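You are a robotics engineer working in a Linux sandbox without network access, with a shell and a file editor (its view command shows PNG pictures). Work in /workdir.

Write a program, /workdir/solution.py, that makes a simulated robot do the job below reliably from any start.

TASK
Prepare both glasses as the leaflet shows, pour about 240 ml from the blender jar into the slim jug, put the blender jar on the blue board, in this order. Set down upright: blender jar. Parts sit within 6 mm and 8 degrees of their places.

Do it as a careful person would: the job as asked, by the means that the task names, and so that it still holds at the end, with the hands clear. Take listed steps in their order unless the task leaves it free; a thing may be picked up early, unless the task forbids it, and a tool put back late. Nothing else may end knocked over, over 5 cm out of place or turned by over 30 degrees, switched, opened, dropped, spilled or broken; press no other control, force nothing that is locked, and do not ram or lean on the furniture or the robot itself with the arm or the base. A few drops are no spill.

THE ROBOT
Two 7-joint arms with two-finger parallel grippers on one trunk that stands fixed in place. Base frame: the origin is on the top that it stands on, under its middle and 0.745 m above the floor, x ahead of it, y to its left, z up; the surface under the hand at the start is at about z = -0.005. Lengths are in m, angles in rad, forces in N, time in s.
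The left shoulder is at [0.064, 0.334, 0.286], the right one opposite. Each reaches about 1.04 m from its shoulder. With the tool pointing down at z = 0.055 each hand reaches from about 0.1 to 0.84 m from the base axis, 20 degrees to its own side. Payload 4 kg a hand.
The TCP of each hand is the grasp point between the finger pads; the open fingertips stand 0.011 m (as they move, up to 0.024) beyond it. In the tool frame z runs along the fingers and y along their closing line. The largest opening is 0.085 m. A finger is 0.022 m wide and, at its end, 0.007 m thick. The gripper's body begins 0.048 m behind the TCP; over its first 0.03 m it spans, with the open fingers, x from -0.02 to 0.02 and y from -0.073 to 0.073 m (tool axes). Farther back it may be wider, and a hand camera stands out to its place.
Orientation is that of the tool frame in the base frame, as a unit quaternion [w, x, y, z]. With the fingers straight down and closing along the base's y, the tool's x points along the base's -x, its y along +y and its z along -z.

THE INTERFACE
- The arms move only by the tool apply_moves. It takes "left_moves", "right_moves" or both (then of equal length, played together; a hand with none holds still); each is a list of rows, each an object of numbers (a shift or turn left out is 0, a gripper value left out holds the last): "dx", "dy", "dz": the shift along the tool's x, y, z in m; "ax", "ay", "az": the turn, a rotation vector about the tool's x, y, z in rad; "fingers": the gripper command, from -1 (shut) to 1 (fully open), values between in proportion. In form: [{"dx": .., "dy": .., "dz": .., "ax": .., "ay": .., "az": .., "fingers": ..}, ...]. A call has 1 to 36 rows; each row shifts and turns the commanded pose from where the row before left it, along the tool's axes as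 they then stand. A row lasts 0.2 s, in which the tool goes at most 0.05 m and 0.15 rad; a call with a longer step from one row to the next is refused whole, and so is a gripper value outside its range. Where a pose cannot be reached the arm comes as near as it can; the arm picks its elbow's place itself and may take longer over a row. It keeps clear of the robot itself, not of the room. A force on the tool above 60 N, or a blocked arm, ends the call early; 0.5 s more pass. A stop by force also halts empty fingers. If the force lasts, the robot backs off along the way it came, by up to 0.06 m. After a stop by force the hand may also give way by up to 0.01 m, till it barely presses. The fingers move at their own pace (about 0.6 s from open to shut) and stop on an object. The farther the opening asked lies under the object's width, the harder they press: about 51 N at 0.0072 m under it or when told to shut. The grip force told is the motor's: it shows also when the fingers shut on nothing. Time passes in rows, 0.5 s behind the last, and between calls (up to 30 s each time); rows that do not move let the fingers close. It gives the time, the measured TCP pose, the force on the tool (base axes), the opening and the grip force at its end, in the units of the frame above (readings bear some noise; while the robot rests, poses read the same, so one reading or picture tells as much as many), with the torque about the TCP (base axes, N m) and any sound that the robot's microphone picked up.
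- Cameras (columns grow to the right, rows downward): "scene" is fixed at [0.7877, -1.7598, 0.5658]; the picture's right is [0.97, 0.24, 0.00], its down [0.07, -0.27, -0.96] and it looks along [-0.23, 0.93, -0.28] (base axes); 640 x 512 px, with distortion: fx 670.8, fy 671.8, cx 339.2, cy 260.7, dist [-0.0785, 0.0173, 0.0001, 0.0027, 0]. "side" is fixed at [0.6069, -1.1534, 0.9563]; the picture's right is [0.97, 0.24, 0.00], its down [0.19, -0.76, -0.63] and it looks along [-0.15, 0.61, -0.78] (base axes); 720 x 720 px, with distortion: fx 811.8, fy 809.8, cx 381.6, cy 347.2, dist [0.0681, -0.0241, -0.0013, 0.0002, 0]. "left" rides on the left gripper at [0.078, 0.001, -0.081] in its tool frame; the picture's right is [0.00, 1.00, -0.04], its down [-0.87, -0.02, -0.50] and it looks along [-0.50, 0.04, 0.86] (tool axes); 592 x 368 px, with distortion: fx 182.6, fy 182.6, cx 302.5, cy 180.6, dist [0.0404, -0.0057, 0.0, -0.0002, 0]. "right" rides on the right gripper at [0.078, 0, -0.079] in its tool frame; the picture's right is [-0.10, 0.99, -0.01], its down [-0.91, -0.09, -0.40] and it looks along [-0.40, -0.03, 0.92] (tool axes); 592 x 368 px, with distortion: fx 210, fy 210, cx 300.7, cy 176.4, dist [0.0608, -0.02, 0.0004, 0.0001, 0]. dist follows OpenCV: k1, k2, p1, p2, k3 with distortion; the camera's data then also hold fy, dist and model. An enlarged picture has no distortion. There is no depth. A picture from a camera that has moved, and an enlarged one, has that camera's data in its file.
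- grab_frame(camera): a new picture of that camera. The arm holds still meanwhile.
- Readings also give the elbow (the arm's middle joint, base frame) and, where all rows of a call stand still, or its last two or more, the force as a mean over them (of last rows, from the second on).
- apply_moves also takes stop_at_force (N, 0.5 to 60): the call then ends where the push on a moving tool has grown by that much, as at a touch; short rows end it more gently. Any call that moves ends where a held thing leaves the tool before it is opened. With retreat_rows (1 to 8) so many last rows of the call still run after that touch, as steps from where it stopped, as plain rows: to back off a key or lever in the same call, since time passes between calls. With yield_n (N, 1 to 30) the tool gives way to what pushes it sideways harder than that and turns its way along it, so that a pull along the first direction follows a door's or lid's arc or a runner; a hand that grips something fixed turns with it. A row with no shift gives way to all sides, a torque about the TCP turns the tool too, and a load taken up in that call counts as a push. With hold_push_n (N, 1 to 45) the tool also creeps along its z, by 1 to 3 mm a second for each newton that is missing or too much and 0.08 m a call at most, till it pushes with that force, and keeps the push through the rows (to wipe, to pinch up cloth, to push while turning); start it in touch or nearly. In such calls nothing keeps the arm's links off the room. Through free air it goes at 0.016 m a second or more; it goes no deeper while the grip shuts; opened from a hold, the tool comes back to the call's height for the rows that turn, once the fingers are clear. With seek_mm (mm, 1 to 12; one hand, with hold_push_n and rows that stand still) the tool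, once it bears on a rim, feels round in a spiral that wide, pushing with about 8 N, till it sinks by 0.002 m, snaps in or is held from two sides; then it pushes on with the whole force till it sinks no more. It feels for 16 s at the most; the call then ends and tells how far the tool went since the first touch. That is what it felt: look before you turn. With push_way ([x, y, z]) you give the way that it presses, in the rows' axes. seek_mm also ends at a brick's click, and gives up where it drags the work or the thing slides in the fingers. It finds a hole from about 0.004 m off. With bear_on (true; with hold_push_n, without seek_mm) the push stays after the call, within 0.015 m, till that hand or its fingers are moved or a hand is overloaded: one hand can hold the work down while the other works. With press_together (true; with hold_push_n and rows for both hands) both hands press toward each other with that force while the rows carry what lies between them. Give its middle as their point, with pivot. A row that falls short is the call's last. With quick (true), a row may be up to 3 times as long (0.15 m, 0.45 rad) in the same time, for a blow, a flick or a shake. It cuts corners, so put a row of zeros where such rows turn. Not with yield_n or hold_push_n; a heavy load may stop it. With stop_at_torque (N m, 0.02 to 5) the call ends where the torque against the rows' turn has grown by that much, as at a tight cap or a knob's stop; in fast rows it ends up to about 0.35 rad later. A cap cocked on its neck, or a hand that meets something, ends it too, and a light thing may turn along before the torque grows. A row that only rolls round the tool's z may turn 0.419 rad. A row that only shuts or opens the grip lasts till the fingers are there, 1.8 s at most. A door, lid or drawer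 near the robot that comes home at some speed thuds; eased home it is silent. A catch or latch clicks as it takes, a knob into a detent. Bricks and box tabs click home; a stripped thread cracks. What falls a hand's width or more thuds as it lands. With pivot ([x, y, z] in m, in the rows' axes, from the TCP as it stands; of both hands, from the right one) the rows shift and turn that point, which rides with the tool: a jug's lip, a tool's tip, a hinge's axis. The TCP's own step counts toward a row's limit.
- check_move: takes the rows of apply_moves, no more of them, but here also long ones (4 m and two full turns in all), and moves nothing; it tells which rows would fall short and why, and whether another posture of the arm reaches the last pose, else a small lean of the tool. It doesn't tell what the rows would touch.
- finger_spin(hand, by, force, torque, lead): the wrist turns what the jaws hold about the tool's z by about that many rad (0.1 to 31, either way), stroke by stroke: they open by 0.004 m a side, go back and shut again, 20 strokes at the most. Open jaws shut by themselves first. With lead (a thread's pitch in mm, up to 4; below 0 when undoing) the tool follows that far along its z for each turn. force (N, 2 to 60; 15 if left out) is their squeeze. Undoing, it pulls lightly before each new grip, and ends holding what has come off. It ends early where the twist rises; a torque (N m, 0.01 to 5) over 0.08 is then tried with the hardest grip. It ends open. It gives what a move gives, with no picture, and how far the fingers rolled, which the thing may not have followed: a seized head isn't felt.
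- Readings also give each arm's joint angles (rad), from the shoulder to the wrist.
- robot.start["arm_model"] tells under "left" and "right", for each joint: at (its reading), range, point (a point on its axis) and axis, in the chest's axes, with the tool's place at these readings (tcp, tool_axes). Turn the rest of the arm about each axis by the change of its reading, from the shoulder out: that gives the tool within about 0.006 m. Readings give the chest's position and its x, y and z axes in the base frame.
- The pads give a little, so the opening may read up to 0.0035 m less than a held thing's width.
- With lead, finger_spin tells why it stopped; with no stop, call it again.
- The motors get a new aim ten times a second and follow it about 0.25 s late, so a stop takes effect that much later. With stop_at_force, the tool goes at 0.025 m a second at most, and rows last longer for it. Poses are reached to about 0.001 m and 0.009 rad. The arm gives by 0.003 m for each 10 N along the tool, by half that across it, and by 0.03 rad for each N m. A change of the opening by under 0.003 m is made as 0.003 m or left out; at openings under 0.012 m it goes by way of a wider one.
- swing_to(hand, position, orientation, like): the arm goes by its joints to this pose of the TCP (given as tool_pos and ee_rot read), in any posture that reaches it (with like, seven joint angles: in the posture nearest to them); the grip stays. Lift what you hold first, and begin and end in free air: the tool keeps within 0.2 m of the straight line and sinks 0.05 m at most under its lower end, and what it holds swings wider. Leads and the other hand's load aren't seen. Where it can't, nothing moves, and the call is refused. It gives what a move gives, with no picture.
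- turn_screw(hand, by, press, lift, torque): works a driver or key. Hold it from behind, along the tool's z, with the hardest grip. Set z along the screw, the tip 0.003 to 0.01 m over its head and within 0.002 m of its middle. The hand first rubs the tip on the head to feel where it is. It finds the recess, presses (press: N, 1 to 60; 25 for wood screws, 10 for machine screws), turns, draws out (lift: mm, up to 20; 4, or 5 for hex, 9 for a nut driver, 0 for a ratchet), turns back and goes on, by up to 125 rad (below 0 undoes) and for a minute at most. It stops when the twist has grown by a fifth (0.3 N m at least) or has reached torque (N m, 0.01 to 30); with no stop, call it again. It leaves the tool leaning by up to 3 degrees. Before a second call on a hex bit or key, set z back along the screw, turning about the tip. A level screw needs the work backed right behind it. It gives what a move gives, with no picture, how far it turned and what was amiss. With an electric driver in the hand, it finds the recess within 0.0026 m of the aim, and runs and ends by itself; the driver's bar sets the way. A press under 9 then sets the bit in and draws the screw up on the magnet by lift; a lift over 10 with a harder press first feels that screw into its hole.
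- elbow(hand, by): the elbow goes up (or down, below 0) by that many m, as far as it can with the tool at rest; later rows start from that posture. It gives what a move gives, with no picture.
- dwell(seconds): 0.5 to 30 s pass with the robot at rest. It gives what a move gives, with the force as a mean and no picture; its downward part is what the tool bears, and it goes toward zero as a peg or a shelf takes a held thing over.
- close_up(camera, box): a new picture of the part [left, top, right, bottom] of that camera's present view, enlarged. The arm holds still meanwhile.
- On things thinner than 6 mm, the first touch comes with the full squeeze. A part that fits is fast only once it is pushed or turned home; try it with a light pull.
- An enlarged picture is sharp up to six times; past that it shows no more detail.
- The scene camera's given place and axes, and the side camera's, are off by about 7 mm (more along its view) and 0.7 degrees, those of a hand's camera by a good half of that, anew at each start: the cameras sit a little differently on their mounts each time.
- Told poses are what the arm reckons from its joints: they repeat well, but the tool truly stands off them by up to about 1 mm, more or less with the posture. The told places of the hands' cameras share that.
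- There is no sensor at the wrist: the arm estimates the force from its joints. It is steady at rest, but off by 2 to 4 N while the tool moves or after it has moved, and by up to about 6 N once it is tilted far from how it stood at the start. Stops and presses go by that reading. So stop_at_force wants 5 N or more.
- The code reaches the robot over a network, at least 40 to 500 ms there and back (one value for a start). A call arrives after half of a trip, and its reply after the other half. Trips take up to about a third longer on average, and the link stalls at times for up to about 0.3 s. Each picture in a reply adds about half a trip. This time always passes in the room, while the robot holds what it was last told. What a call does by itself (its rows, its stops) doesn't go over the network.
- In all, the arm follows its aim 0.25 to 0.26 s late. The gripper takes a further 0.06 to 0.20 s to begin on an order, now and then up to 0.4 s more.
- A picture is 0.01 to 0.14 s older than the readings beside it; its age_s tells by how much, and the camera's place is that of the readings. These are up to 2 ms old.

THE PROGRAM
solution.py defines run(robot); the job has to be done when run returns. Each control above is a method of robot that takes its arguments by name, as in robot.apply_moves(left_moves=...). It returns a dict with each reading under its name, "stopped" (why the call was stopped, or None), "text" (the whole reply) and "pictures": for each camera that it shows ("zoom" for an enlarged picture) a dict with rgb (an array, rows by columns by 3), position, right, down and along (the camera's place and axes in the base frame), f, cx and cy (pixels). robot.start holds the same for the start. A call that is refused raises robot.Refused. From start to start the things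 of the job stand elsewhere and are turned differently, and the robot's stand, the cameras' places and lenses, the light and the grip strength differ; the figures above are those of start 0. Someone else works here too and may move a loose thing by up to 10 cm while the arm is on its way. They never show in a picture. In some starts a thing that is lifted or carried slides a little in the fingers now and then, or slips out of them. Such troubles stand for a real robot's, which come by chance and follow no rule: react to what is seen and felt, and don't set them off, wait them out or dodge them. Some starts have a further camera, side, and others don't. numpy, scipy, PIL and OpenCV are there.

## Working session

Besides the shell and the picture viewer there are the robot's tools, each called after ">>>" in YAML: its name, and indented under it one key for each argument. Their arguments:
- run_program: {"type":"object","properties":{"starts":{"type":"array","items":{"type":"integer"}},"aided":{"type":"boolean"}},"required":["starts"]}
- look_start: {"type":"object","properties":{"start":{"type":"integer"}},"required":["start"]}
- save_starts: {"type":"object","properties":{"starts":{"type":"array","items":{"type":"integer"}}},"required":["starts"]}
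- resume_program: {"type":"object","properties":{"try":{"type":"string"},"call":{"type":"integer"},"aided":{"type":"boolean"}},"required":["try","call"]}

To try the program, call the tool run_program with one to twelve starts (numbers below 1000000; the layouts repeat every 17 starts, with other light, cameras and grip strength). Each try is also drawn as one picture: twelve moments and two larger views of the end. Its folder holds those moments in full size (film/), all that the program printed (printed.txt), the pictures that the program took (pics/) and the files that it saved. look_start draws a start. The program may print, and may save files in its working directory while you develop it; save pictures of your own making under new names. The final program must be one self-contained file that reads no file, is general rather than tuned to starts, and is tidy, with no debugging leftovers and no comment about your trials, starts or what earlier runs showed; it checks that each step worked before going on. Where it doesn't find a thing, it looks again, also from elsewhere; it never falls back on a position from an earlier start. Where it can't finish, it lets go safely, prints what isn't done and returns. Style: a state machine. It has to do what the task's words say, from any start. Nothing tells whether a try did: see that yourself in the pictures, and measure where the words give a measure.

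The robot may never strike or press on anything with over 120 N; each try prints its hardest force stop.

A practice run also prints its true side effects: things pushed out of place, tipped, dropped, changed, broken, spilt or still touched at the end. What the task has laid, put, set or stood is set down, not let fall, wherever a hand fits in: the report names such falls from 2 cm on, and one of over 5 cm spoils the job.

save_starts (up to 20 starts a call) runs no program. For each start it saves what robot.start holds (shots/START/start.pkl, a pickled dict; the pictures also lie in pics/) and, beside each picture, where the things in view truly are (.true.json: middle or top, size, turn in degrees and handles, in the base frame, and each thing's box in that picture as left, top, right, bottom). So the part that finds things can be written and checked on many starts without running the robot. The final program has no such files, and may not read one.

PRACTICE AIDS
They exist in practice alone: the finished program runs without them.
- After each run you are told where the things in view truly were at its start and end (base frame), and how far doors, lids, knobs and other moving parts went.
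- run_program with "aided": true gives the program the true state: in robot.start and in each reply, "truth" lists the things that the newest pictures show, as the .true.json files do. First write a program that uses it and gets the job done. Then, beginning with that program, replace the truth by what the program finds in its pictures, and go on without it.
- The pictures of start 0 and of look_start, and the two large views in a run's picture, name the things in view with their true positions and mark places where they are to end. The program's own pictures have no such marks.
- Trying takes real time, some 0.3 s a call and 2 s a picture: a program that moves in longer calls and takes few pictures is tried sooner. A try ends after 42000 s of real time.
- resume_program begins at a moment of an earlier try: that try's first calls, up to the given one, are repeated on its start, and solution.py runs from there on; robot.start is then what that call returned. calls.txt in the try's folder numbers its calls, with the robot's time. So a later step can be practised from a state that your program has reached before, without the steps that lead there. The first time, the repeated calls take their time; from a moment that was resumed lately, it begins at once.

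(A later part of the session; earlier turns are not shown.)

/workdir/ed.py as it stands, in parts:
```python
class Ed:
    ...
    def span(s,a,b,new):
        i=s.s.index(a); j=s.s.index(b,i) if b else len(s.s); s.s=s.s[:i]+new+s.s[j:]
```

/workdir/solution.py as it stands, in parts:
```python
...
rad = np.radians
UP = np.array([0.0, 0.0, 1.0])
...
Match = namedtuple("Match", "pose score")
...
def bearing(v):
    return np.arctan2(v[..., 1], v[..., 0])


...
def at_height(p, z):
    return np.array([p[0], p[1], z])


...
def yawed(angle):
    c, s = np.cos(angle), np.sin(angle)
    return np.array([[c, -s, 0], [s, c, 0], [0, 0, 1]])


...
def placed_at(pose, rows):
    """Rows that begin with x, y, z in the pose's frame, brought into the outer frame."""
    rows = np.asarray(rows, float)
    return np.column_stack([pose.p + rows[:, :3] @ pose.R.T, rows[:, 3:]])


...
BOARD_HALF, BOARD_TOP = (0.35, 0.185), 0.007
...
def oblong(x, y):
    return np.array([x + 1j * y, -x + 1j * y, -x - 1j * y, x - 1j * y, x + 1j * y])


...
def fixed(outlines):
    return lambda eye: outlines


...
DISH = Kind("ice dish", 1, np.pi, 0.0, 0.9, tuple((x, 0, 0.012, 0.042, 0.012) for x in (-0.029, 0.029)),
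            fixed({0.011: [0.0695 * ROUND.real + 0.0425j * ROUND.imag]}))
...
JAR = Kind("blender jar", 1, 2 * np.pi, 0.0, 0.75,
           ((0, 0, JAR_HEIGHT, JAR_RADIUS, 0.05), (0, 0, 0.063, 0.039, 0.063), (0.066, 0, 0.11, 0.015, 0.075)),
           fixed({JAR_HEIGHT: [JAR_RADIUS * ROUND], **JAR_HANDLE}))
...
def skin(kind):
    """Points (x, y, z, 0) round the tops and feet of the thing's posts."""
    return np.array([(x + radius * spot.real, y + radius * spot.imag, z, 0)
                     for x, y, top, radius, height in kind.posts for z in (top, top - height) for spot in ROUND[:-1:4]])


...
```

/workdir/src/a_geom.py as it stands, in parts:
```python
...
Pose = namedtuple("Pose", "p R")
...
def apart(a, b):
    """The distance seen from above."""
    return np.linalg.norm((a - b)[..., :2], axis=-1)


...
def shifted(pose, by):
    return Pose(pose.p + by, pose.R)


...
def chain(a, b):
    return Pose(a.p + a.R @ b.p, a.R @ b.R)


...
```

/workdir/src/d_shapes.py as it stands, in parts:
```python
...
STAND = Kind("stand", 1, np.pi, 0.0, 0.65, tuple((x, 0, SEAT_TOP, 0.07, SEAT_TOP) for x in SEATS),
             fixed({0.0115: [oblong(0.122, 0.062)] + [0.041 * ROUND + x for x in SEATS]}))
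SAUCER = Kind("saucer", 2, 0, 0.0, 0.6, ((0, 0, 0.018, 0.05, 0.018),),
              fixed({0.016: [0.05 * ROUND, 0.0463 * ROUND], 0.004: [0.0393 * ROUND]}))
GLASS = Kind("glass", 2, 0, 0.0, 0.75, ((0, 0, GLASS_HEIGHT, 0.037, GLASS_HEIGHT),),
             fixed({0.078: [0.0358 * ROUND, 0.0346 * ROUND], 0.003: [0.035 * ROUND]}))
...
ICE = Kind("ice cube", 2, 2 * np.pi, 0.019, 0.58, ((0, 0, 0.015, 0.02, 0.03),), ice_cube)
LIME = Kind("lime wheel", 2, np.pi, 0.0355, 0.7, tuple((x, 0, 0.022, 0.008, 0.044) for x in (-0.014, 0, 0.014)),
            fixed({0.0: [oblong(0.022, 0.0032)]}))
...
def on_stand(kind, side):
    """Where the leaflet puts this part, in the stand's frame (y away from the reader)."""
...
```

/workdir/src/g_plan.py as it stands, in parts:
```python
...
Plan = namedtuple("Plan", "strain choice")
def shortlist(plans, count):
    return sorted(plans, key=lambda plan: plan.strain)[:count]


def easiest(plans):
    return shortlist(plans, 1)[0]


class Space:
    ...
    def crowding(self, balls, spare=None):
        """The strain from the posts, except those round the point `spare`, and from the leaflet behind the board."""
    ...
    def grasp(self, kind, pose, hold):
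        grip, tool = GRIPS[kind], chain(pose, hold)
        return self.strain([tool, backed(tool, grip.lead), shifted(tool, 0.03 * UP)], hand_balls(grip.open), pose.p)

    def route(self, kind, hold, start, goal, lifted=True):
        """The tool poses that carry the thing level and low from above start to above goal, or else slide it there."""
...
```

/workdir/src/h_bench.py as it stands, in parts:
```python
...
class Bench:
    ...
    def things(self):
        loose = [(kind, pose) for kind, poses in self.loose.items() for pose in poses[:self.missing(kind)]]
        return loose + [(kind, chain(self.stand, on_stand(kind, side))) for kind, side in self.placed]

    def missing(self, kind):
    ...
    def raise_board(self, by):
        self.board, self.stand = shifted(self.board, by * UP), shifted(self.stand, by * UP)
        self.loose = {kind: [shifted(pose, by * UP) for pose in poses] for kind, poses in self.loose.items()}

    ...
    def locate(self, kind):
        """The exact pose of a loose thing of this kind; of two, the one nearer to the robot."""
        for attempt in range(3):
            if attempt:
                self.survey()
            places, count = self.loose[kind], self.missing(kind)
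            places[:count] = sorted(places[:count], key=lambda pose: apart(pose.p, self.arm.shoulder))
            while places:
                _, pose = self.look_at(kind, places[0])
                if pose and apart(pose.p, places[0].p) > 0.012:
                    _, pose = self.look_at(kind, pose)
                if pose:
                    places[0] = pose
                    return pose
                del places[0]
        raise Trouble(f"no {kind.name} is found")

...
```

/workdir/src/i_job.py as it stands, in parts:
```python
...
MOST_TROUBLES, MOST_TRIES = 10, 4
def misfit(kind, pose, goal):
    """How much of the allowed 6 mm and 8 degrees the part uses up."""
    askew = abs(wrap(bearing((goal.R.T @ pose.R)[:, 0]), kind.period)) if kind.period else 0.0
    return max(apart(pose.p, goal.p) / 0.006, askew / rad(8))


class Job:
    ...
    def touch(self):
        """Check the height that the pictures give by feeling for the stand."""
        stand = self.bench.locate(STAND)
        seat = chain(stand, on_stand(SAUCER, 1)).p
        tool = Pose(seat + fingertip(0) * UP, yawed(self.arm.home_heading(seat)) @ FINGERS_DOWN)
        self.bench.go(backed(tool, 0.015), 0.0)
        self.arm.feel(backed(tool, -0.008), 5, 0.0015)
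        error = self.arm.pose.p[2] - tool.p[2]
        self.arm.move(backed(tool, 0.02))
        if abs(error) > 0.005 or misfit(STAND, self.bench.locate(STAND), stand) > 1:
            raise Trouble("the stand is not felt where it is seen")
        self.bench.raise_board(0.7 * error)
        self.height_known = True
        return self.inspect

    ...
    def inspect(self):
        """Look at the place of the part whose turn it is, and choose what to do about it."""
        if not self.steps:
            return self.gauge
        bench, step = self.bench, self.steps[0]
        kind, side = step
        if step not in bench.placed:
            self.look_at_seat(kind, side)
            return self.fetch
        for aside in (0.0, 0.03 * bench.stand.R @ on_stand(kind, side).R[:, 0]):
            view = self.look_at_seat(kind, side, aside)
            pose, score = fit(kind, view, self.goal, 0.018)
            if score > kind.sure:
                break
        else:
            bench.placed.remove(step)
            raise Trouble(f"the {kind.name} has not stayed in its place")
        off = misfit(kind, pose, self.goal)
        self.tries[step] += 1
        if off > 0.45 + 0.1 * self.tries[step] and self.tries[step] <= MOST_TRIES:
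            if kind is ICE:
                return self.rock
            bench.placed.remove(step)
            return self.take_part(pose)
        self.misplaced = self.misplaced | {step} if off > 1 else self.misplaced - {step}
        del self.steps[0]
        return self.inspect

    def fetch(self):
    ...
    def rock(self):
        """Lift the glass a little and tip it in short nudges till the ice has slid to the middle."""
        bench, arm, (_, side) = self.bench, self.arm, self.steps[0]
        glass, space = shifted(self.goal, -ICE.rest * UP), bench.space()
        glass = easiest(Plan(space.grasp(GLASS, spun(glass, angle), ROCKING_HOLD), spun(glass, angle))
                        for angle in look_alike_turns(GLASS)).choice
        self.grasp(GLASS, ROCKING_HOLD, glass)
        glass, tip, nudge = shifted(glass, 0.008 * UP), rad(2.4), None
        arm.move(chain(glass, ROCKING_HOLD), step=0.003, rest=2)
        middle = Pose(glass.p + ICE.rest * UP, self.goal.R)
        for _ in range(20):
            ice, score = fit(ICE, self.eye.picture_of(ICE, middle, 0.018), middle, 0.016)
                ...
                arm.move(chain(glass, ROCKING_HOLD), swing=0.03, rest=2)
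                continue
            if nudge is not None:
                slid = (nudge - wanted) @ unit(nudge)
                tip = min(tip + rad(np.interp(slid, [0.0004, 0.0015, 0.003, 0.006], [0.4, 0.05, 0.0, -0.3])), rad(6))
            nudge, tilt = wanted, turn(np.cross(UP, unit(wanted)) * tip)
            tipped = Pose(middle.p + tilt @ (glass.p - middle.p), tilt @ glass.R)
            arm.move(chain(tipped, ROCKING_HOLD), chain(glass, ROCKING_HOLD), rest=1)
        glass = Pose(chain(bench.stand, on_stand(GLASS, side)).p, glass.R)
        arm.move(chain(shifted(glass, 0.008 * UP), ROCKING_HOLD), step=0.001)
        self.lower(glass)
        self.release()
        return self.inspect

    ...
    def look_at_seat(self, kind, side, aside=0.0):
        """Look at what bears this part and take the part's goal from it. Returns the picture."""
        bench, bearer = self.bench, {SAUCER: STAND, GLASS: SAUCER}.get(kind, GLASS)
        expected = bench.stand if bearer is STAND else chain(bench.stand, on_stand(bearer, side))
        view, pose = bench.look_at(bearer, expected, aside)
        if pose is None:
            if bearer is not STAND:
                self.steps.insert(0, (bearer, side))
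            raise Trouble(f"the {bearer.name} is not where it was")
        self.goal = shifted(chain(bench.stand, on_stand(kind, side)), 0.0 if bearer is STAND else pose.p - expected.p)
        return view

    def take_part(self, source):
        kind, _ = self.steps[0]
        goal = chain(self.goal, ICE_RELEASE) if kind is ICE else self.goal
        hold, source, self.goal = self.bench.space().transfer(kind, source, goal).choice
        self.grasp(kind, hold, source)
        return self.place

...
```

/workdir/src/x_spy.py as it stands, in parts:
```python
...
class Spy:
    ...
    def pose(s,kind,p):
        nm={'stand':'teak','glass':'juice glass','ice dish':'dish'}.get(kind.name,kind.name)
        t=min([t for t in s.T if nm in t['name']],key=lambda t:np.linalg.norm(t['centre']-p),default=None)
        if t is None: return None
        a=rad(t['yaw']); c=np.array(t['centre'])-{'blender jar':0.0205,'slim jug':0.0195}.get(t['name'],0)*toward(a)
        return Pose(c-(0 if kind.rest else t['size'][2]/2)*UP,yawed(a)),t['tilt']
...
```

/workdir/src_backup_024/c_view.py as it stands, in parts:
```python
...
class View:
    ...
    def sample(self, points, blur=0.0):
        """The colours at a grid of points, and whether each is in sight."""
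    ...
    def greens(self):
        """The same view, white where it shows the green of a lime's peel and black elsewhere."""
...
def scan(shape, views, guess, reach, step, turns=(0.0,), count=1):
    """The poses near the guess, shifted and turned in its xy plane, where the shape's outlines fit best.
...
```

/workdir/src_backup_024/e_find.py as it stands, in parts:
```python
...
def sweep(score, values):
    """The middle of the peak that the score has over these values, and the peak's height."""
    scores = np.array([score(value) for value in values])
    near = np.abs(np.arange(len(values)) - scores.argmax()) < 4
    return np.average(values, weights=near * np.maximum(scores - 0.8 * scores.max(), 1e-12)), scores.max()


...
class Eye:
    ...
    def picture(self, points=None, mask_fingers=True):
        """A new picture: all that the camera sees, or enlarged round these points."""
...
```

```bash
cd /workdir && cat src/y_resume.py src/y_jar.py src/y_short.py; cat score.py; cat ed.py; grep -n "slim jug" runs/027_start10/printed.txt | cut -c1-120 | head -40
```

```text
import base64 as _b64
_D=_pickle.loads(_b64.b64decode(b'gASVmg4AAAAAAAB9lCiMCWFybV9tb2RlbJR9lCiMBGxlZnSUfZQojAJhdJRdlChHP+r/giu+yqxHP+VVxS5y2hJHP8N69kBjnV5HP+QfdRBNVR1Hv7k+gUUO/cpHP/2Zzgdfb9JHQAMeeWfK6nRljAVyYW5nZZRdlChdlChHwAhvRJEpiJBHQAhvRJEpiJBlXZQoR8ABl8b70nPWR0ABl8b70nPWZV2UKEfACG9EkSmIkEdACG9EkSmIkGVdlChHP6HfuTibUgBHQAQ+717IDHRlXZQoR8AIb0SRKYiQR0AIb0SRKYiQZV2UKEfAAFYZEUj9oEdAAFYZEUj9oGVdlChHwAhvRJEpiJBHQAhvRJEpiJBlZYwFcG9pbnSUXZQoXZQoRz+uuFHrhR64Rz/VHrhR64UfR7/AbCJoCdSVZV2UKEc/sGJN0vGp/Ec/1Vmz0HyEtkcAAAAAAAAAAGVdlChHP8Pdl/YrauhHP87L+xW1c+tHP8Ur08NhE0BlXZQoRz/OZmZmZmZmRz/BvaURnOB2Rz/VIFvAGjbjZV2UKEc/2E6kqMFUyke/ZvAGjbi6x0c/2MSbpeNT+GVdlChHP90P+XJHRTlHv7KIznA6+39HP9qkqMFUyYZlXZQoRz/dDLKV6eGxR7+ynHeaa1CxRz/P2K2rn1WbZWWMBGF4aXOUXZQoXZQoRwAAAAAAAAAARwAAAAAAAAAAR7/wAAAAAAAAZV2UKEc/5+g+QlruY0c/5UU47zTWoUcAAAAAAAAAAGVdlChHP9pN0vGp++dHv92RaHKwIMVHP+kmF8G9pRJlXZQoRz/lGc4HX2/SRz/n3ztkWhysRz+3/Lkjopx4ZV2UKEc/5nyEtdzGP0e/5PxQSBbwB0c/0aufVZs9CGVdlChHP+XXCj1wo9dHP+djiGWUr09Hv019v0h/y5JlXZQoR78zqSowVTJhR79QYk3S8an8R7/wAAAAAAAAZWWMBnNsaWRlc5RdlCiJiYmJiYmJZYwDdGNwlF2UKEc/3QyylenhsUe/sqMFUyYXwkc/u1c+qzZ6EGWMCXRvb2xfYXhlc5RdlChdlChHv/AAAAAAAABHv0OpKjBVMmFHPzOpKjBVMmFlXZQoR79DqSowVTJhRz/wAAAAAAAAR79QYk3S8an8ZV2UKEe/M6kqMFUyYUe/UGJN0vGp/Ee/8AAAAAAAAGVldYwFcmlnaHSUfZQoaAVdlChHv+T4yoGY8dRHv7DBVMmF8G9Hv8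zXSSeRPoFHP/fNs3yZrpJHv45kbxVhkRVHP/t7NSqEOAlHwAWzYmLLpzNlaAddlChdlChHwAhvRJEpiJBHQAhvRJEpiJBlXZQoR8ABl8b70nPWR0ABl8b70nPWZV2UKEfACG9EkSmIkEdACG9EkSmIkGVdlChHP6HfuTibUgBHQAQ+717IDHRlXZQoR8AIb0SRKYiQR0AIb0SRKYiQZV2UKEfAAFYZEUj9oEdAAFYZEUj9oGVdlChHwAhvRJEpiJBHQAhvRJEpiJBlZWgQXZQoXZQoRz+uuFHrhR64R7/VHrhR64UfR7/AbCJoCdSVZV2UKEc/rQfIS13MZEe/1WUr08NhE0cAAAAAAAAAAGVdlChHP6Vz6rNnoPlHv9UtdzGPxQVHP8rhR64UeuFlXZQoRz+hQSBbwBo3R7/URNATqSowRz/a3gDRtxdZZV2UKEc/zKjBVMmF8Ee/2WHk92X9i0c/3NATqSowVWVdlChHP9RvaURnOB1Hv9wnUlRgqmVHP93OB19v0iBlXZQoRz/UcQyyleniR7/cJa7mMfihRz/TFbVz6rNoZWVoGV2UKF2UKEcAAAAAAAAAAEcAAAAAAAAAAEc/8AAAAAAAAGVdlChHP+OANG3F1jlHP+lenhsImgJHAAAAAAAAAABlXZQoRz+qkqMFUyYYR7+kbcXWOIZZR7/v7sv7FbV0ZV2UKEc/2rULDye7MEc/7RQSBbwBo0e/jeaa1Cw8n2VdlChHv+zL+xW1c+tHP9pML4N7SiNHv8K59Vmz0H1lXZQoRz/alEZzgdfcRz/tHEMspXp4Rz8aNuLrHEMtZV2UKEe/Gjbi6xxDLUe/Gjbi6xxDLUc/8AAAAAAAAGVlaCJdlCiJiYmJiYmJZWgkXZQoRz/UcQyyleniR7/cJa7mMfihRz/D/lyR0U48ZWgmXZQoXZQoR7/wAAAAAAAAR79DqSowVTJhR78aNuLrHEMtZV2UKEe/Q6kqMFUyYUc/8AAAAAAAAEc/Gjbi6xxDLWVdlChHPxo24uscQy1HPxo24uscQy1Hv/AAAAAAAABlZXV1jAVtb3VudJSMFm51bXB5Ll9jb3JlLm11bHRpYXJyYXmUjAxfcmVjb25zdHJ1Y3SUk5SMBW51bXB5lIwHbmRhcnJheZSTlEsAhZRDAWKUh5RSlChLAUsDhZRoUIwFZHR5cGWUk5SMAmY4lImIh5RSlChLA4wBPJROTk5K/////0r/////SwB0lGKJQxifAFhMYNM3P6rpHs3On2c/GeZrg7KPbj+UdJRiaE9oUksAhZRoVIeUUpQoSwFLA0sDhpRoXIlDSD4nPT/v/+8/XSCfPu5MTb8Qx9uuFepvP9E9kjmZxEw//y0l8uz/7z/yynnaBxZxP/KJYDPV8W+/ENfXy2gScb9bjuHW3f/vP5R0lGKGlIwFYm9hcmSUaE9oUksAhZRoVIeUUpQoSwFLA4WUaFmMAmY4lImIh5RSlChLA2hdTk5OSv////9K/////0sAdJRiiUMYd76fGi/d3D/sUbgehevhv/p+arx0k3g/lHSUYmhPaFJLAIWUaFSHlFKUKEsBSwNLA4aUaG+JQ0jYC+KWhGnlP8K+M6jXx+c/AAAAAAAAAADCvjOo18fnv9gL4paEaeU/AAAAAAAAAAAAAAAAAAAAAAAAAAAAAAAAAAAAAAAA8D+UdJRihpSMBXN0YW5klGhPaFJLAIWUaFSHlFKUKEsBSwOFlGhviUMYw/UoXI/C3T9GtvP91Hjhv/p+arx0k3g/lHSUYmhPaFJLAIWUaFSHlFKUKEsBSwNLA4aUaG+JQ0jYC+KWhGnlP8K+M6jXx+c/AAAAAAAAAADCvjOo18fnv9gL4paEaeU/AAAAAAAAAAAAAAAAAAAAAAAAAAAAAAAAAAAAAAAA8D+UdJRihpSMBGhvbGSUaE9oUksAhZRoVIeUUpQoSwFLA4WUaFyJQxhMZ+FeQhqvPwAAAAAAAAAAvjvUtga8tz+UdJRiaE9oUksAhZRoVIeUUpQoSwFLA0sDhpRoXIlDSKtMWOh6tuu/AAAAAAAAAAD////////fvwAAAAAAAAAAAAAAAAAA8D8AAAAAAAAAAP///////98/AAAAAAAAAACrTFjoerbrv5R0lGKGlIwFbG9vc2WUfZQojAtibGVuZGVyIGphcpRdlGhPaFJLAIWUaFSHlFKUKEsBSwOFlGhviUMYrcqY3nQX5D88NUNM9VbkvxbZzvdT47U/lHSUYmhPaFJLAIWUaFSHlFKUKEsBSwNLA4aUaG+JQ0gp3aw+GfXgv0apzcI1I+s/AAAAAAAAAABGqc3CNSPrvyndrD4Z9eC/AAAAAAAAAAAAAAAAAAAAAAAAAAAAAAAAAAAAAAAA8D+UdJRihpRhjAhzbG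ltIGp1Z5RdlGhPaFJLAIWUaFSHlFKUKEsBSwOFlGhviUMYzgMJhsSh4z8W2elEtWfgv/B+arx0k3g/lHSUYmhPaFJLAIWUaFSHlFKUKEsBSwNLA4aUaG+JQ0iKr/WXwP7vvwndiSsL35E/AAAAAAAAAAAJ3YkrC9+Rv4qv9ZfA/u+/AAAAAAAAAAAAAAAAAAAAAAAAAAAAAAAAAAAAAAAA8D+UdJRihpRhjAVnbGFzc5RdlChoT2hSSwCFlGhUh5RSlChLAUsDhZRob4lDGPyp8dJNYtg/CtejcD0K1784tMh2vp96P5R0lGJoT2hSSwCFlGhUh5RSlChLAUsDSwOGlGhviUNIKKMVNWHe6D+9ekiEZCPkvwAAAAAAAAAAvXpIhGQj5D8ooxU1Yd7oPwAAAAAAAAAAAAAAAAAAAAAAAAAAAAAAAAAAAAAAAPA/lHSUYoaUaE9oUksAhZRoVIeUUpQoSwFLA4WUaG+JQxiWQ4ts5/vhP9Ei2/l+aui/OLTIdr6fej+UdJRiaE9oUksAhZRoVIeUUpQoSwFLA0sDhpRob4lDSNFj9FNiN+m/Osm9sX+z4z8AAAAAAAAAADrJvbF/s+O/0WP0U2I36b8AAAAAAAAAAAAAAAAAAAAAAAAAAAAAAAAAAAAAAADwP5R0lGKGlGWMBnNhdWNlcpRdlChoT2hSSwCFlGhUh5RSlChLAUsDhZRob4lDGMHKoUW2880/bef7qfHS3b/6fmq8dJN4P5R0lGJoT2hSSwCFlGhUh5RSlChLAUsDSwOGlGhviUNIDodOIQou7798xs02MsvMvwAAAAAAAAAAfMbNNjLLzD8Oh04hCi7vvwAAAAAAAAAAAAAAAAAAAAAAAAAAAAAAAAAAAAAAAPA/lHSUYoaUaE9oUksAhZRoVIeUUpQoSwFLA4WUaG+JQxg3iUFg5dDSPwrXo3A9CuO/+n5qvHSTeD+UdJRiaE9oUksAhZRoVIeUUpQoSwFLA0sDhpRob4lDSMu0/iuwQe4/3M0A0BvW1D8AAAAAAAAAANzNANAb1tS/y7T+K7BB7j8AAAAAAAAAAAAAAAAAAAAAAAAAAAAAAAAAAAAAAADwP5R0lGKGlGWMCGljZSBkaXNolF2UaE9oUksAhZRoVIeUUpQoSwFLA4WUaG+JQxjn+6nx0k3aP4lBYOXQIue/+n5qvHSTeD+UdJRiaE9oUksAhZRoVIeUUpQoSwFLA0sDhpRob4lDSAEAAAAAAOA/qkxY6Hq2678AAAAAAAAAAKpMWOh6tus/AQAAAAAA4D8AAAAAAAAAAAAAAAAAAAAAAAAAAAAAAAAAAAAAAADwP5R0lGKGlGF1dS4='))
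def prepare(spy):
    r=spy.r; spy.start=dict(r.dwell(seconds=0.5),arm_model=_D['arm_model'],pictures={c:r.grab_frame(camera=c)['pictures'][c] for c in ('scene','right')}); spy.n=52+3
def restore(spy,job):
    job.eye.mount=Pose(*_D['mount']); b=job.bench=Bench(job.arm,job.eye,Pose(*_D['board'])); b.surveys=1; job.height_known=True
    b.loose={k:[Pose(*p) for p in _D['loose'][k.name]] for k in (JAR,JUG,GLASS,SAUCER,DISH)}; b.note_stand(Pose(*_D['stand']))

def jar_only(spy,job):
    job.steps=[]
    f=Bench.things
    Bench.things=lambda b:f(b)+([(k,chain(b.stand,on_stand(k,i))) for k in (SAUCER,GLASS,LIME) for i in (0,1)] if job.height_known else [])
def side_zoom(spy,p,half,cam='scene'):
    v=View(spy.start['pictures'][cam]); c=v.project(np.array(p)); r=half*v.focal[0]/np.linalg.norm(p-v.pose.p); h,w=v.rgb.shape[:2]
    spy.close_up(camera=cam,box=[int(max(c[0]-r*1.25,0)),int(max(c[1]-r,0)),int(min(c[0]+r*1.25,w)),int(min(c[1]+r,h))])

def run(robot):
    np.set_printoptions(suppress=True,precision=4)
    def mv(n,**k):
        r=robot.apply_moves(right_moves=[k]*n); print(n,k,r['right_tool_pos'],r['stopped'],'|',[l for l in r['text'].split('\n') if not l.startswith(('left_','right_','chest','time'))])
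    mv(4,dx=-0.04)
    print(robot.check_move(right_moves=[dict(dy=0.04)]*9)['text'][:500])
    mv(9,dy=0.04)
    mv(1,dy=0.0)
    mv(1,dy=-0.02)
    mv(8,dy=-0.0425)
    mv(16,dx=-0.04)
    mv(16,dx=0.04)
    r=robot.apply_moves(left_moves=[dict(dy=0.04,dz=-0.01)]*7); print(r['left_tool_pos'],r['left_elbow'],r['stopped'])
    robot.grab_frame(camera='left')
import sys,re,numpy as np
for r in sys.argv[1:]:
    T=open(r+'/printed.txt').read(); L=T.split('\n'); o=[]
    for l in L:
        if l.startswith('END') and 'true' in l:
            M=re.findall(r'true\[([^\]]*)\] y(\S+) t(\d+)',l); V=[np.array(m[0].split(),float) for m in M]
            o.append('%s %.1f/%d/%d'%(l[4:7],max(np.linalg.norm(v) for v in V),max(abs(int(m[1])) for m in M),max(int(m[2]) for m in M)))
        elif l.startswith('END'): o.append(l[4:].replace("'",'').replace(' ',''))
    print('==',r[5:],' '.join(o),'rocks',T.count('\nROCK'),'places',T.count('\nPLACE'),[l for l in L if l.startswith('FIN')][0][:14] if 'FIN' in T else 'CRASH')
    for l in [l for l in L if re.match(r'(!!MOVED|!!SOUND|Not|Done|Trace|[a-z_]+: |[A-Za-z]+Error)',l)][:8]: print('    ',l[:130])
class Ed:
    def __init__(s,p): s.p='/workdir/src/'+p; s.s=open(s.p).read()
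    def __enter__(s): return s
    def __exit__(s,t,*a):
        if t is None: open(s.p,'w').write(s.s)
    def __call__(s,a,b,cnt=1):
        assert s.s.count(a)==cnt,(a,s.s.count(a)); s.s=s.s.replace(a,b)
    def span(s,a,b,new):
        i=s.s.index(a); j=s.s.index(b,i) if b else len(s.s); s.s=s.s[:i]+new+s.s[j:]
3:   20 survey stand:1 blender jar:1 saucer:1 saucer:1 ice dish:2 glass:1 glass:1 slim jug:0 lime wheel:17 lime wheel:19
5:!!MOVED 21 56.3 slim jug [0.581, -0.565, 0.078] -90.0 -> [0.504, -0.562, 0.039] -129.0 89 hand [ 0.4696 -0.5676  0.196
38:!!MOVED 64 159.1 slim jug [0.508, -0.56, 0.039] -127.0 -> [0.509, -0.552, 0.038] -126.0 89 hand [ 0.4827 -0.7059  0.0
145:   233 fit slim jug 0.28 [21.8  9.1] -120 true[ 74.2  11.9 -39.5] y89 t89
146:   249 survey stand:1 blender jar:1 ice dish:3 slim jug:112 saucer:1 glass:2 lime wheel:4 saucer:1 ice cube:5 glass:
147:   251 fit slim jug 0.64 [21.4 -5.7] 76 true[108.   53.7 -39.5] y-179 t89
148:   253 fit slim jug 0.82 [ 0.1 -6.6] 1 true[108.4  59.3 -39.5] y-179 t89
155:   270 fit slim jug 0.71 [-0.2 -2.6] 1 true[109.2  60.8 -39.5] y-180 t89
166:aim_jar: the slim jug is not where it was
170:   304 survey stand:1 blender jar:1 ice dish:4 slim jug:63 saucer:1 glass:2 lime wheel:3 saucer:1 ice cube:5 glass:2
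177:   318 fit slim jug 0.22 [-12.9 -17.7] 7 true[ 75.5  -2.9 -39.5] y98 t89
178:   320 fit slim jug 0.25 [-19.1 -19.8] 22 true[-153.1 -167.6  -39.5] y-15 t89
179:   322 fit slim jug 0.24 [ 6.2 -5. ] 70 true[312.  -40.5 -39.5] y137 t89
180:   338 survey stand:0 blender jar:2 ice dish:2 slim jug:146 saucer:0 glass:2 lime wheel:3 saucer:2 ice cube:5 glass:
181:   342 fit slim jug 0.27 [-21.8   2.9] -153 true[  23.8 -127.4  -39.5] y4 t89
182:   344 fit slim jug 0.20 [  9.4 -13.6] -173 true[-185.9 -130.3  -39.5] y111 t89
183:   346 fit slim jug 0.25 [ -5.9 -20.8] 81 true[-111.5  109.5  -39.5] y-83 t89
184:   362 survey stand:1 blender jar:1 ice dish:3 slim jug:313 saucer:1 glass:2 lime wheel:4 saucer:1 ice cube:5 glass:
185:   364 fit slim jug 0.21 [-1.3 -0.3] 61 true[310.3 -50.9 -39.5] y134 t89
186:   366 fit slim jug 0.24 [-0.3 -2.7] 5 true[212.6 153.8 -39.5] y-171 t89
187:   368 fit slim jug 0.27 [16.3  3. ] 168 true[-39.3   7.8 -39.5] y-63 t89
188:take_jar: no slim jug is found
190:   386 survey stand:1 blender jar:1 ice dish:2 slim jug:312 saucer:1 glass:2 lime wheel:3 saucer:1 ice cube:5 glass:
197:   398 fit slim jug 0.25 [ 3.6 -5.2] 70 true[310.4 -49.9 -39.5] y135 t89
198:   402 fit slim jug 0.29 [ 17.8 -17.9] 22 true[-40.6 216.5 -39.5] y-83 t89
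199:   404 fit slim jug 0.18 [-11.9  19.1] -2 true[-177.5 -125.6  -39.5] y106 t89
200:   420 survey stand:1 blender jar:2 ice dish:2 slim jug:196 saucer:1 glass:2 lime wheel:3 saucer:1 ice cube:5 glass:
201:   424 fit slim jug 0.18 [-19.7  11.2] -22 true[-43.1 181.2 -39.5] y-167 t89
202:   426 fit slim jug 0.23 [ -1.  -10.8] -0 true[229.4 226.8 -39.5] y-159 t89
203:   428 fit slim jug 0.31 [-21.   -3.1] -142 true[  16.5 -124.8  -39.5] y2 t89
204:   444 survey stand:1 blender jar:1 ice dish:3 slim jug:316 saucer:1 glass:2 lime wheel:3 saucer:1 ice cube:5 glass:
205:   446 fit slim jug 0.21 [-1.9  1.1] 59 true[313.3 -41.7 -39.5] y136 t89
206:   448 fit slim jug 0.25 [-21.7 -19. ] 20 true[-148.3 -169.8  -39.5] y-14 t89
207:   450 fit slim jug 0.28 [20.7  2.3] 171 true[-40.4   9.9 -39.5] y-66 t89
208:take_jar: no slim jug is found
210:   468 survey stand:0 blender jar:1 ice dish:2 slim jug:148 saucer:1 glass:2 lime wheel:3 saucer:2 ice cube:5 glass:
217:   480 fit slim jug 0.28 [16.9 22.5] -23 true[ 86.6  87.7 -39.5] y128 t89
218:   482 fit slim jug 0.20 [  5.3 -13.6] -173 true[-185.2 -128.9  -39.5] y110 t89
219:   484 fit slim jug 0.19 [-21.8  -4.6] -2 true[-42.3 233.7 -39.5] y-166 t89
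220:   500 survey stand:1 blender jar:1 ice dish:3 slim jug:258 saucer:1 glass:2 lime wheel:4 saucer:2 ice cube:5 glass:
```

```bash
cd /workdir
python - <<'EOF'
from ed import Ed
with Ed('h_bench.py') as e:
    e('''        return loose + [(kind, chain(self.stand, on_stand(kind, side))) for kind, side in self.placed]
''','''        return loose + [(kind, self.place_of(kind, side)) for kind, side in self.placed]

    def place_of(self, kind, side):
        return chain(self.stand, on_stand(kind, side))
''')
    e('''                if pose:
                    places[0] = pose
''','''                if pose and all(apart(pose.p, self.place_of(*part).p) > 0.025 for part in self.placed):
                    places[0] = pose
''')
with Ed('i_job.py') as e:
    e.span('''        off = misfit(kind, pose, self.goal)
''','''        del self.steps[0]''','''        self.tries[step] += 1
        allowed = 0.45 + 0.1 * self.tries[step] if self.tries[step] <= MOST_TRIES else np.inf
        off_bearer, off_stand = misfit(kind, pose, self.goal), misfit(kind, pose, bench.place_of(*step))
        if max(off_bearer, off_stand - 0.15) > allowed:
            if kind is ICE or kind is LIME and off_bearer < allowed:
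                return self.rock
            bench.placed.remove(step)
            return self.take_part(pose)
        self.misplaced = self.misplaced | {step} if max(off_bearer, off_stand) > 1 else self.misplaced - {step}
''')
    e('''        """Lift the glass a little and tip it in short nudges till the ice has slid to the middle."""
        bench, arm, (_, side) = self.bench, self.arm, self.steps[0]
''','''        """Lift the glass a little, tip it in short nudges till the ice has slid to the middle, and centre it anew."""
        bench, arm, (_, side) = self.bench, self.arm, self.steps[0]
        bench.locate(STAND)
        self.look_at_seat(ICE, side)
''')
    e('''Pose(chain(bench.stand, on_stand(GLASS, side)).p, glass.R)''','''Pose(bench.place_of(GLASS, side).p, glass.R)''')
    e('''chain(bench.stand, on_stand(bearer, side))''','''bench.place_of(bearer, side)''')
    e('''shifted(chain(bench.stand, on_stand(kind, side)), 0.0''','''shifted(bench.place_of(kind, side), 0.0''')
    e('''0.03 * bench.stand.R @ on_stand(kind, side).R[:, 0]''','''0.03 * bench.place_of(*step).R[:, 0]''')
    e('''        seat = chain(stand, on_stand(SAUCER, 1)).p
''','''        seat = self.bench.place_of(SAUCER, 1).p
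''')
EOF
./build.sh; awk 'length>120{print FILENAME": "FNR": "length}' src/[a-w]_*.py
```

```text
src/c_view.py: 142: 122
src/c_view.py: 150: 121
src/e_find.py: 35: 131
src/f_juice.py: 35: 123
src/g_plan.py: 84: 122
src/g_plan.py: 85: 121
src/g_plan.py: 115: 123
src/h_bench.py: 85: 131
src/h_bench.py: 89: 122
src/h_bench.py: 104: 127
src/h_bench.py: 125: 121
src/i_job.py: 308: 121
```

```bash
cd /workdir && python - <<'EOF'
from ed import Ed
with Ed('i_job.py') as e:
    e('''        bench.locate(STAND)
        self.look_at_seat(ICE, side)
''','''        self.look_at_seat(ICE, side)
''')
    e('''        self.tries[step] += 1
        allowed''','''        if misfit(kind, pose, bench.place_of(*step)) > 0.5:
            bench.locate(STAND)
        self.tries[step] += 1
        allowed''')
    e('''        """Measure how the jar sits in the fingers; the more it has slid, the surer that must be. Returns the picture."""''',
      '''        """Measure how the jar sits in the fingers; a long slide needs a surer match. Returns the picture."""''')
with Ed('c_view.py') as e:
    e('''        scores.append(cv2.GaussianBlur(score, (0, 0), 0.6) / sum(np.linalg.norm(d, axis=2).sum() for d in drawn.values()))
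''','''        length = sum(np.linalg.norm(lines, axis=2).sum() for lines in drawn.values())
        scores.append(cv2.GaussianBlur(score, (0, 0), 0.6) / length)
''')
    e('''        place = np.average(places[away < 4 * step], 0, crest.sum(0))
        found.append(Match(Pose(place, guess.R @ yawed(turns[best] + np.average(askew, 0, crest.sum(1)))), scores.max()))
''','''        place = np.average(places[away < 4 * step], 0, crest.sum(0))
        angle = turns[best] + np.average(askew, 0, crest.sum(1))
        found.append(Match(Pose(place, guess.R @ yawed(angle)), scores.max()))
''')
with Ed('e_find.py') as e:
    e('''    green = cv2.GaussianBlur(sum(rgb[..., 0] * clear for rgb, clear in (view.greens().sample(plane) for view in views)), (0, 0), 5)
''','''    samples = (view.greens().sample(plane) for view in views)
    green = cv2.GaussianBlur(sum(rgb[..., 0] * clear for rgb, clear in samples), (0, 0), 5)
''')
with Ed('f_juice.py') as e:
    e('''        return np.mean([scan(edge, [view], Pose(pose.p + z * UP, yawed(bearing(pose.p - view.pose.p))), 0, 0.0006)[0].score
                        for view, pose in sights])
''','''        planes = [(view, Pose(pose.p + z * UP, yawed(bearing(pose.p - view.pose.p)))) for view, pose in sights]
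        return np.mean([scan(edge, [view], plane, 0, 0.0006)[0].score for view, plane in planes])
''')
with Ed('g_plan.py') as e:
    e('''            plans += [Plan(a.strain + b.strain + hold.R[2, 2] + 1, (hold, a.choice, b.choice)) for a, b in product(*ends)]
        return easiest(Plan(strain + self.route(kind, *choice).strain, choice) for strain, choice in shortlist(plans, 6))
''','''            lean = 1 + hold.R[2, 2]
            plans += [Plan(a.strain + b.strain + lean, (hold, a.choice, b.choice)) for a, b in product(*ends)]
        return easiest(Plan(strain + self.route(kind, *move).strain, move) for strain, move in shortlist(plans, 6))
''')
    e('''        plans = [Plan(self.grasp(JAR, pose, hold) + self.crowding(placed_at(pose, skin(JAR))) + apart(pose.p, jar.p), pose)
                 for pose in poses]
''','''        plans = [Plan(self.grasp(JAR, pose, hold) + self.crowding(placed_at(pose, skin(JAR))) + apart(pose.p, jar.p),
                      pose) for pose in poses]
''')
with Ed('h_bench.py') as e:
    e('''        self.board = scan(fixed({0.0: [oblong(*BOARD_HALF)]}), views, self.board, 0.1, 0.003, rad(np.arange(-6, 6.1, 0.5)))[0].pose
''','''        outline = fixed({0.0: [oblong(*BOARD_HALF)]})
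        self.board = scan(outline, views, self.board, 0.1, 0.003, rad(np.arange(-6, 6.1, 0.5)))[0].pose
''')
    e('''            self.raise_board(sweep(lambda z: scan(STAND.shape, views, shifted(self.stand, z * UP), 0.008, 0.001)[0].score,
                                   np.arange(-0.021, 0.022, 0.003))[0])
''','''            rise, _ = sweep(lambda z: scan(STAND.shape, views, shifted(self.stand, z * UP), 0.008, 0.001)[0].score,
                            np.arange(-0.021, 0.022, 0.003))
            self.raise_board(rise)
''')
    e('''            return [Pose(at_height(post, frame.p[2]), frame.R) for post in placed_at(self.loose[DISH][0], DISH.posts)] + places
''','''            in_dish = placed_at(self.loose[DISH][0], DISH.posts)
            return [Pose(at_height(point, frame.p[2]), frame.R) for point in in_dish] + places
''')
    e('''        """How high the juice stands in the jar or the jug, from slanting looks into it: None if its edge stays faint."""''',
      '''        """How high the juice stands in the jar or jug, from slanting looks into it; None if its edge stays faint."""''')
EOF
./build.sh; awk 'length>120{print FILENAME": "FNR": "length}' src/[a-w]_*.py; python -m pyflakes solution.py 2>&1 | head; wc solution.py
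```

```text
python3.13: No module named pyflakes
 1344  7995 66592 solution.py
```

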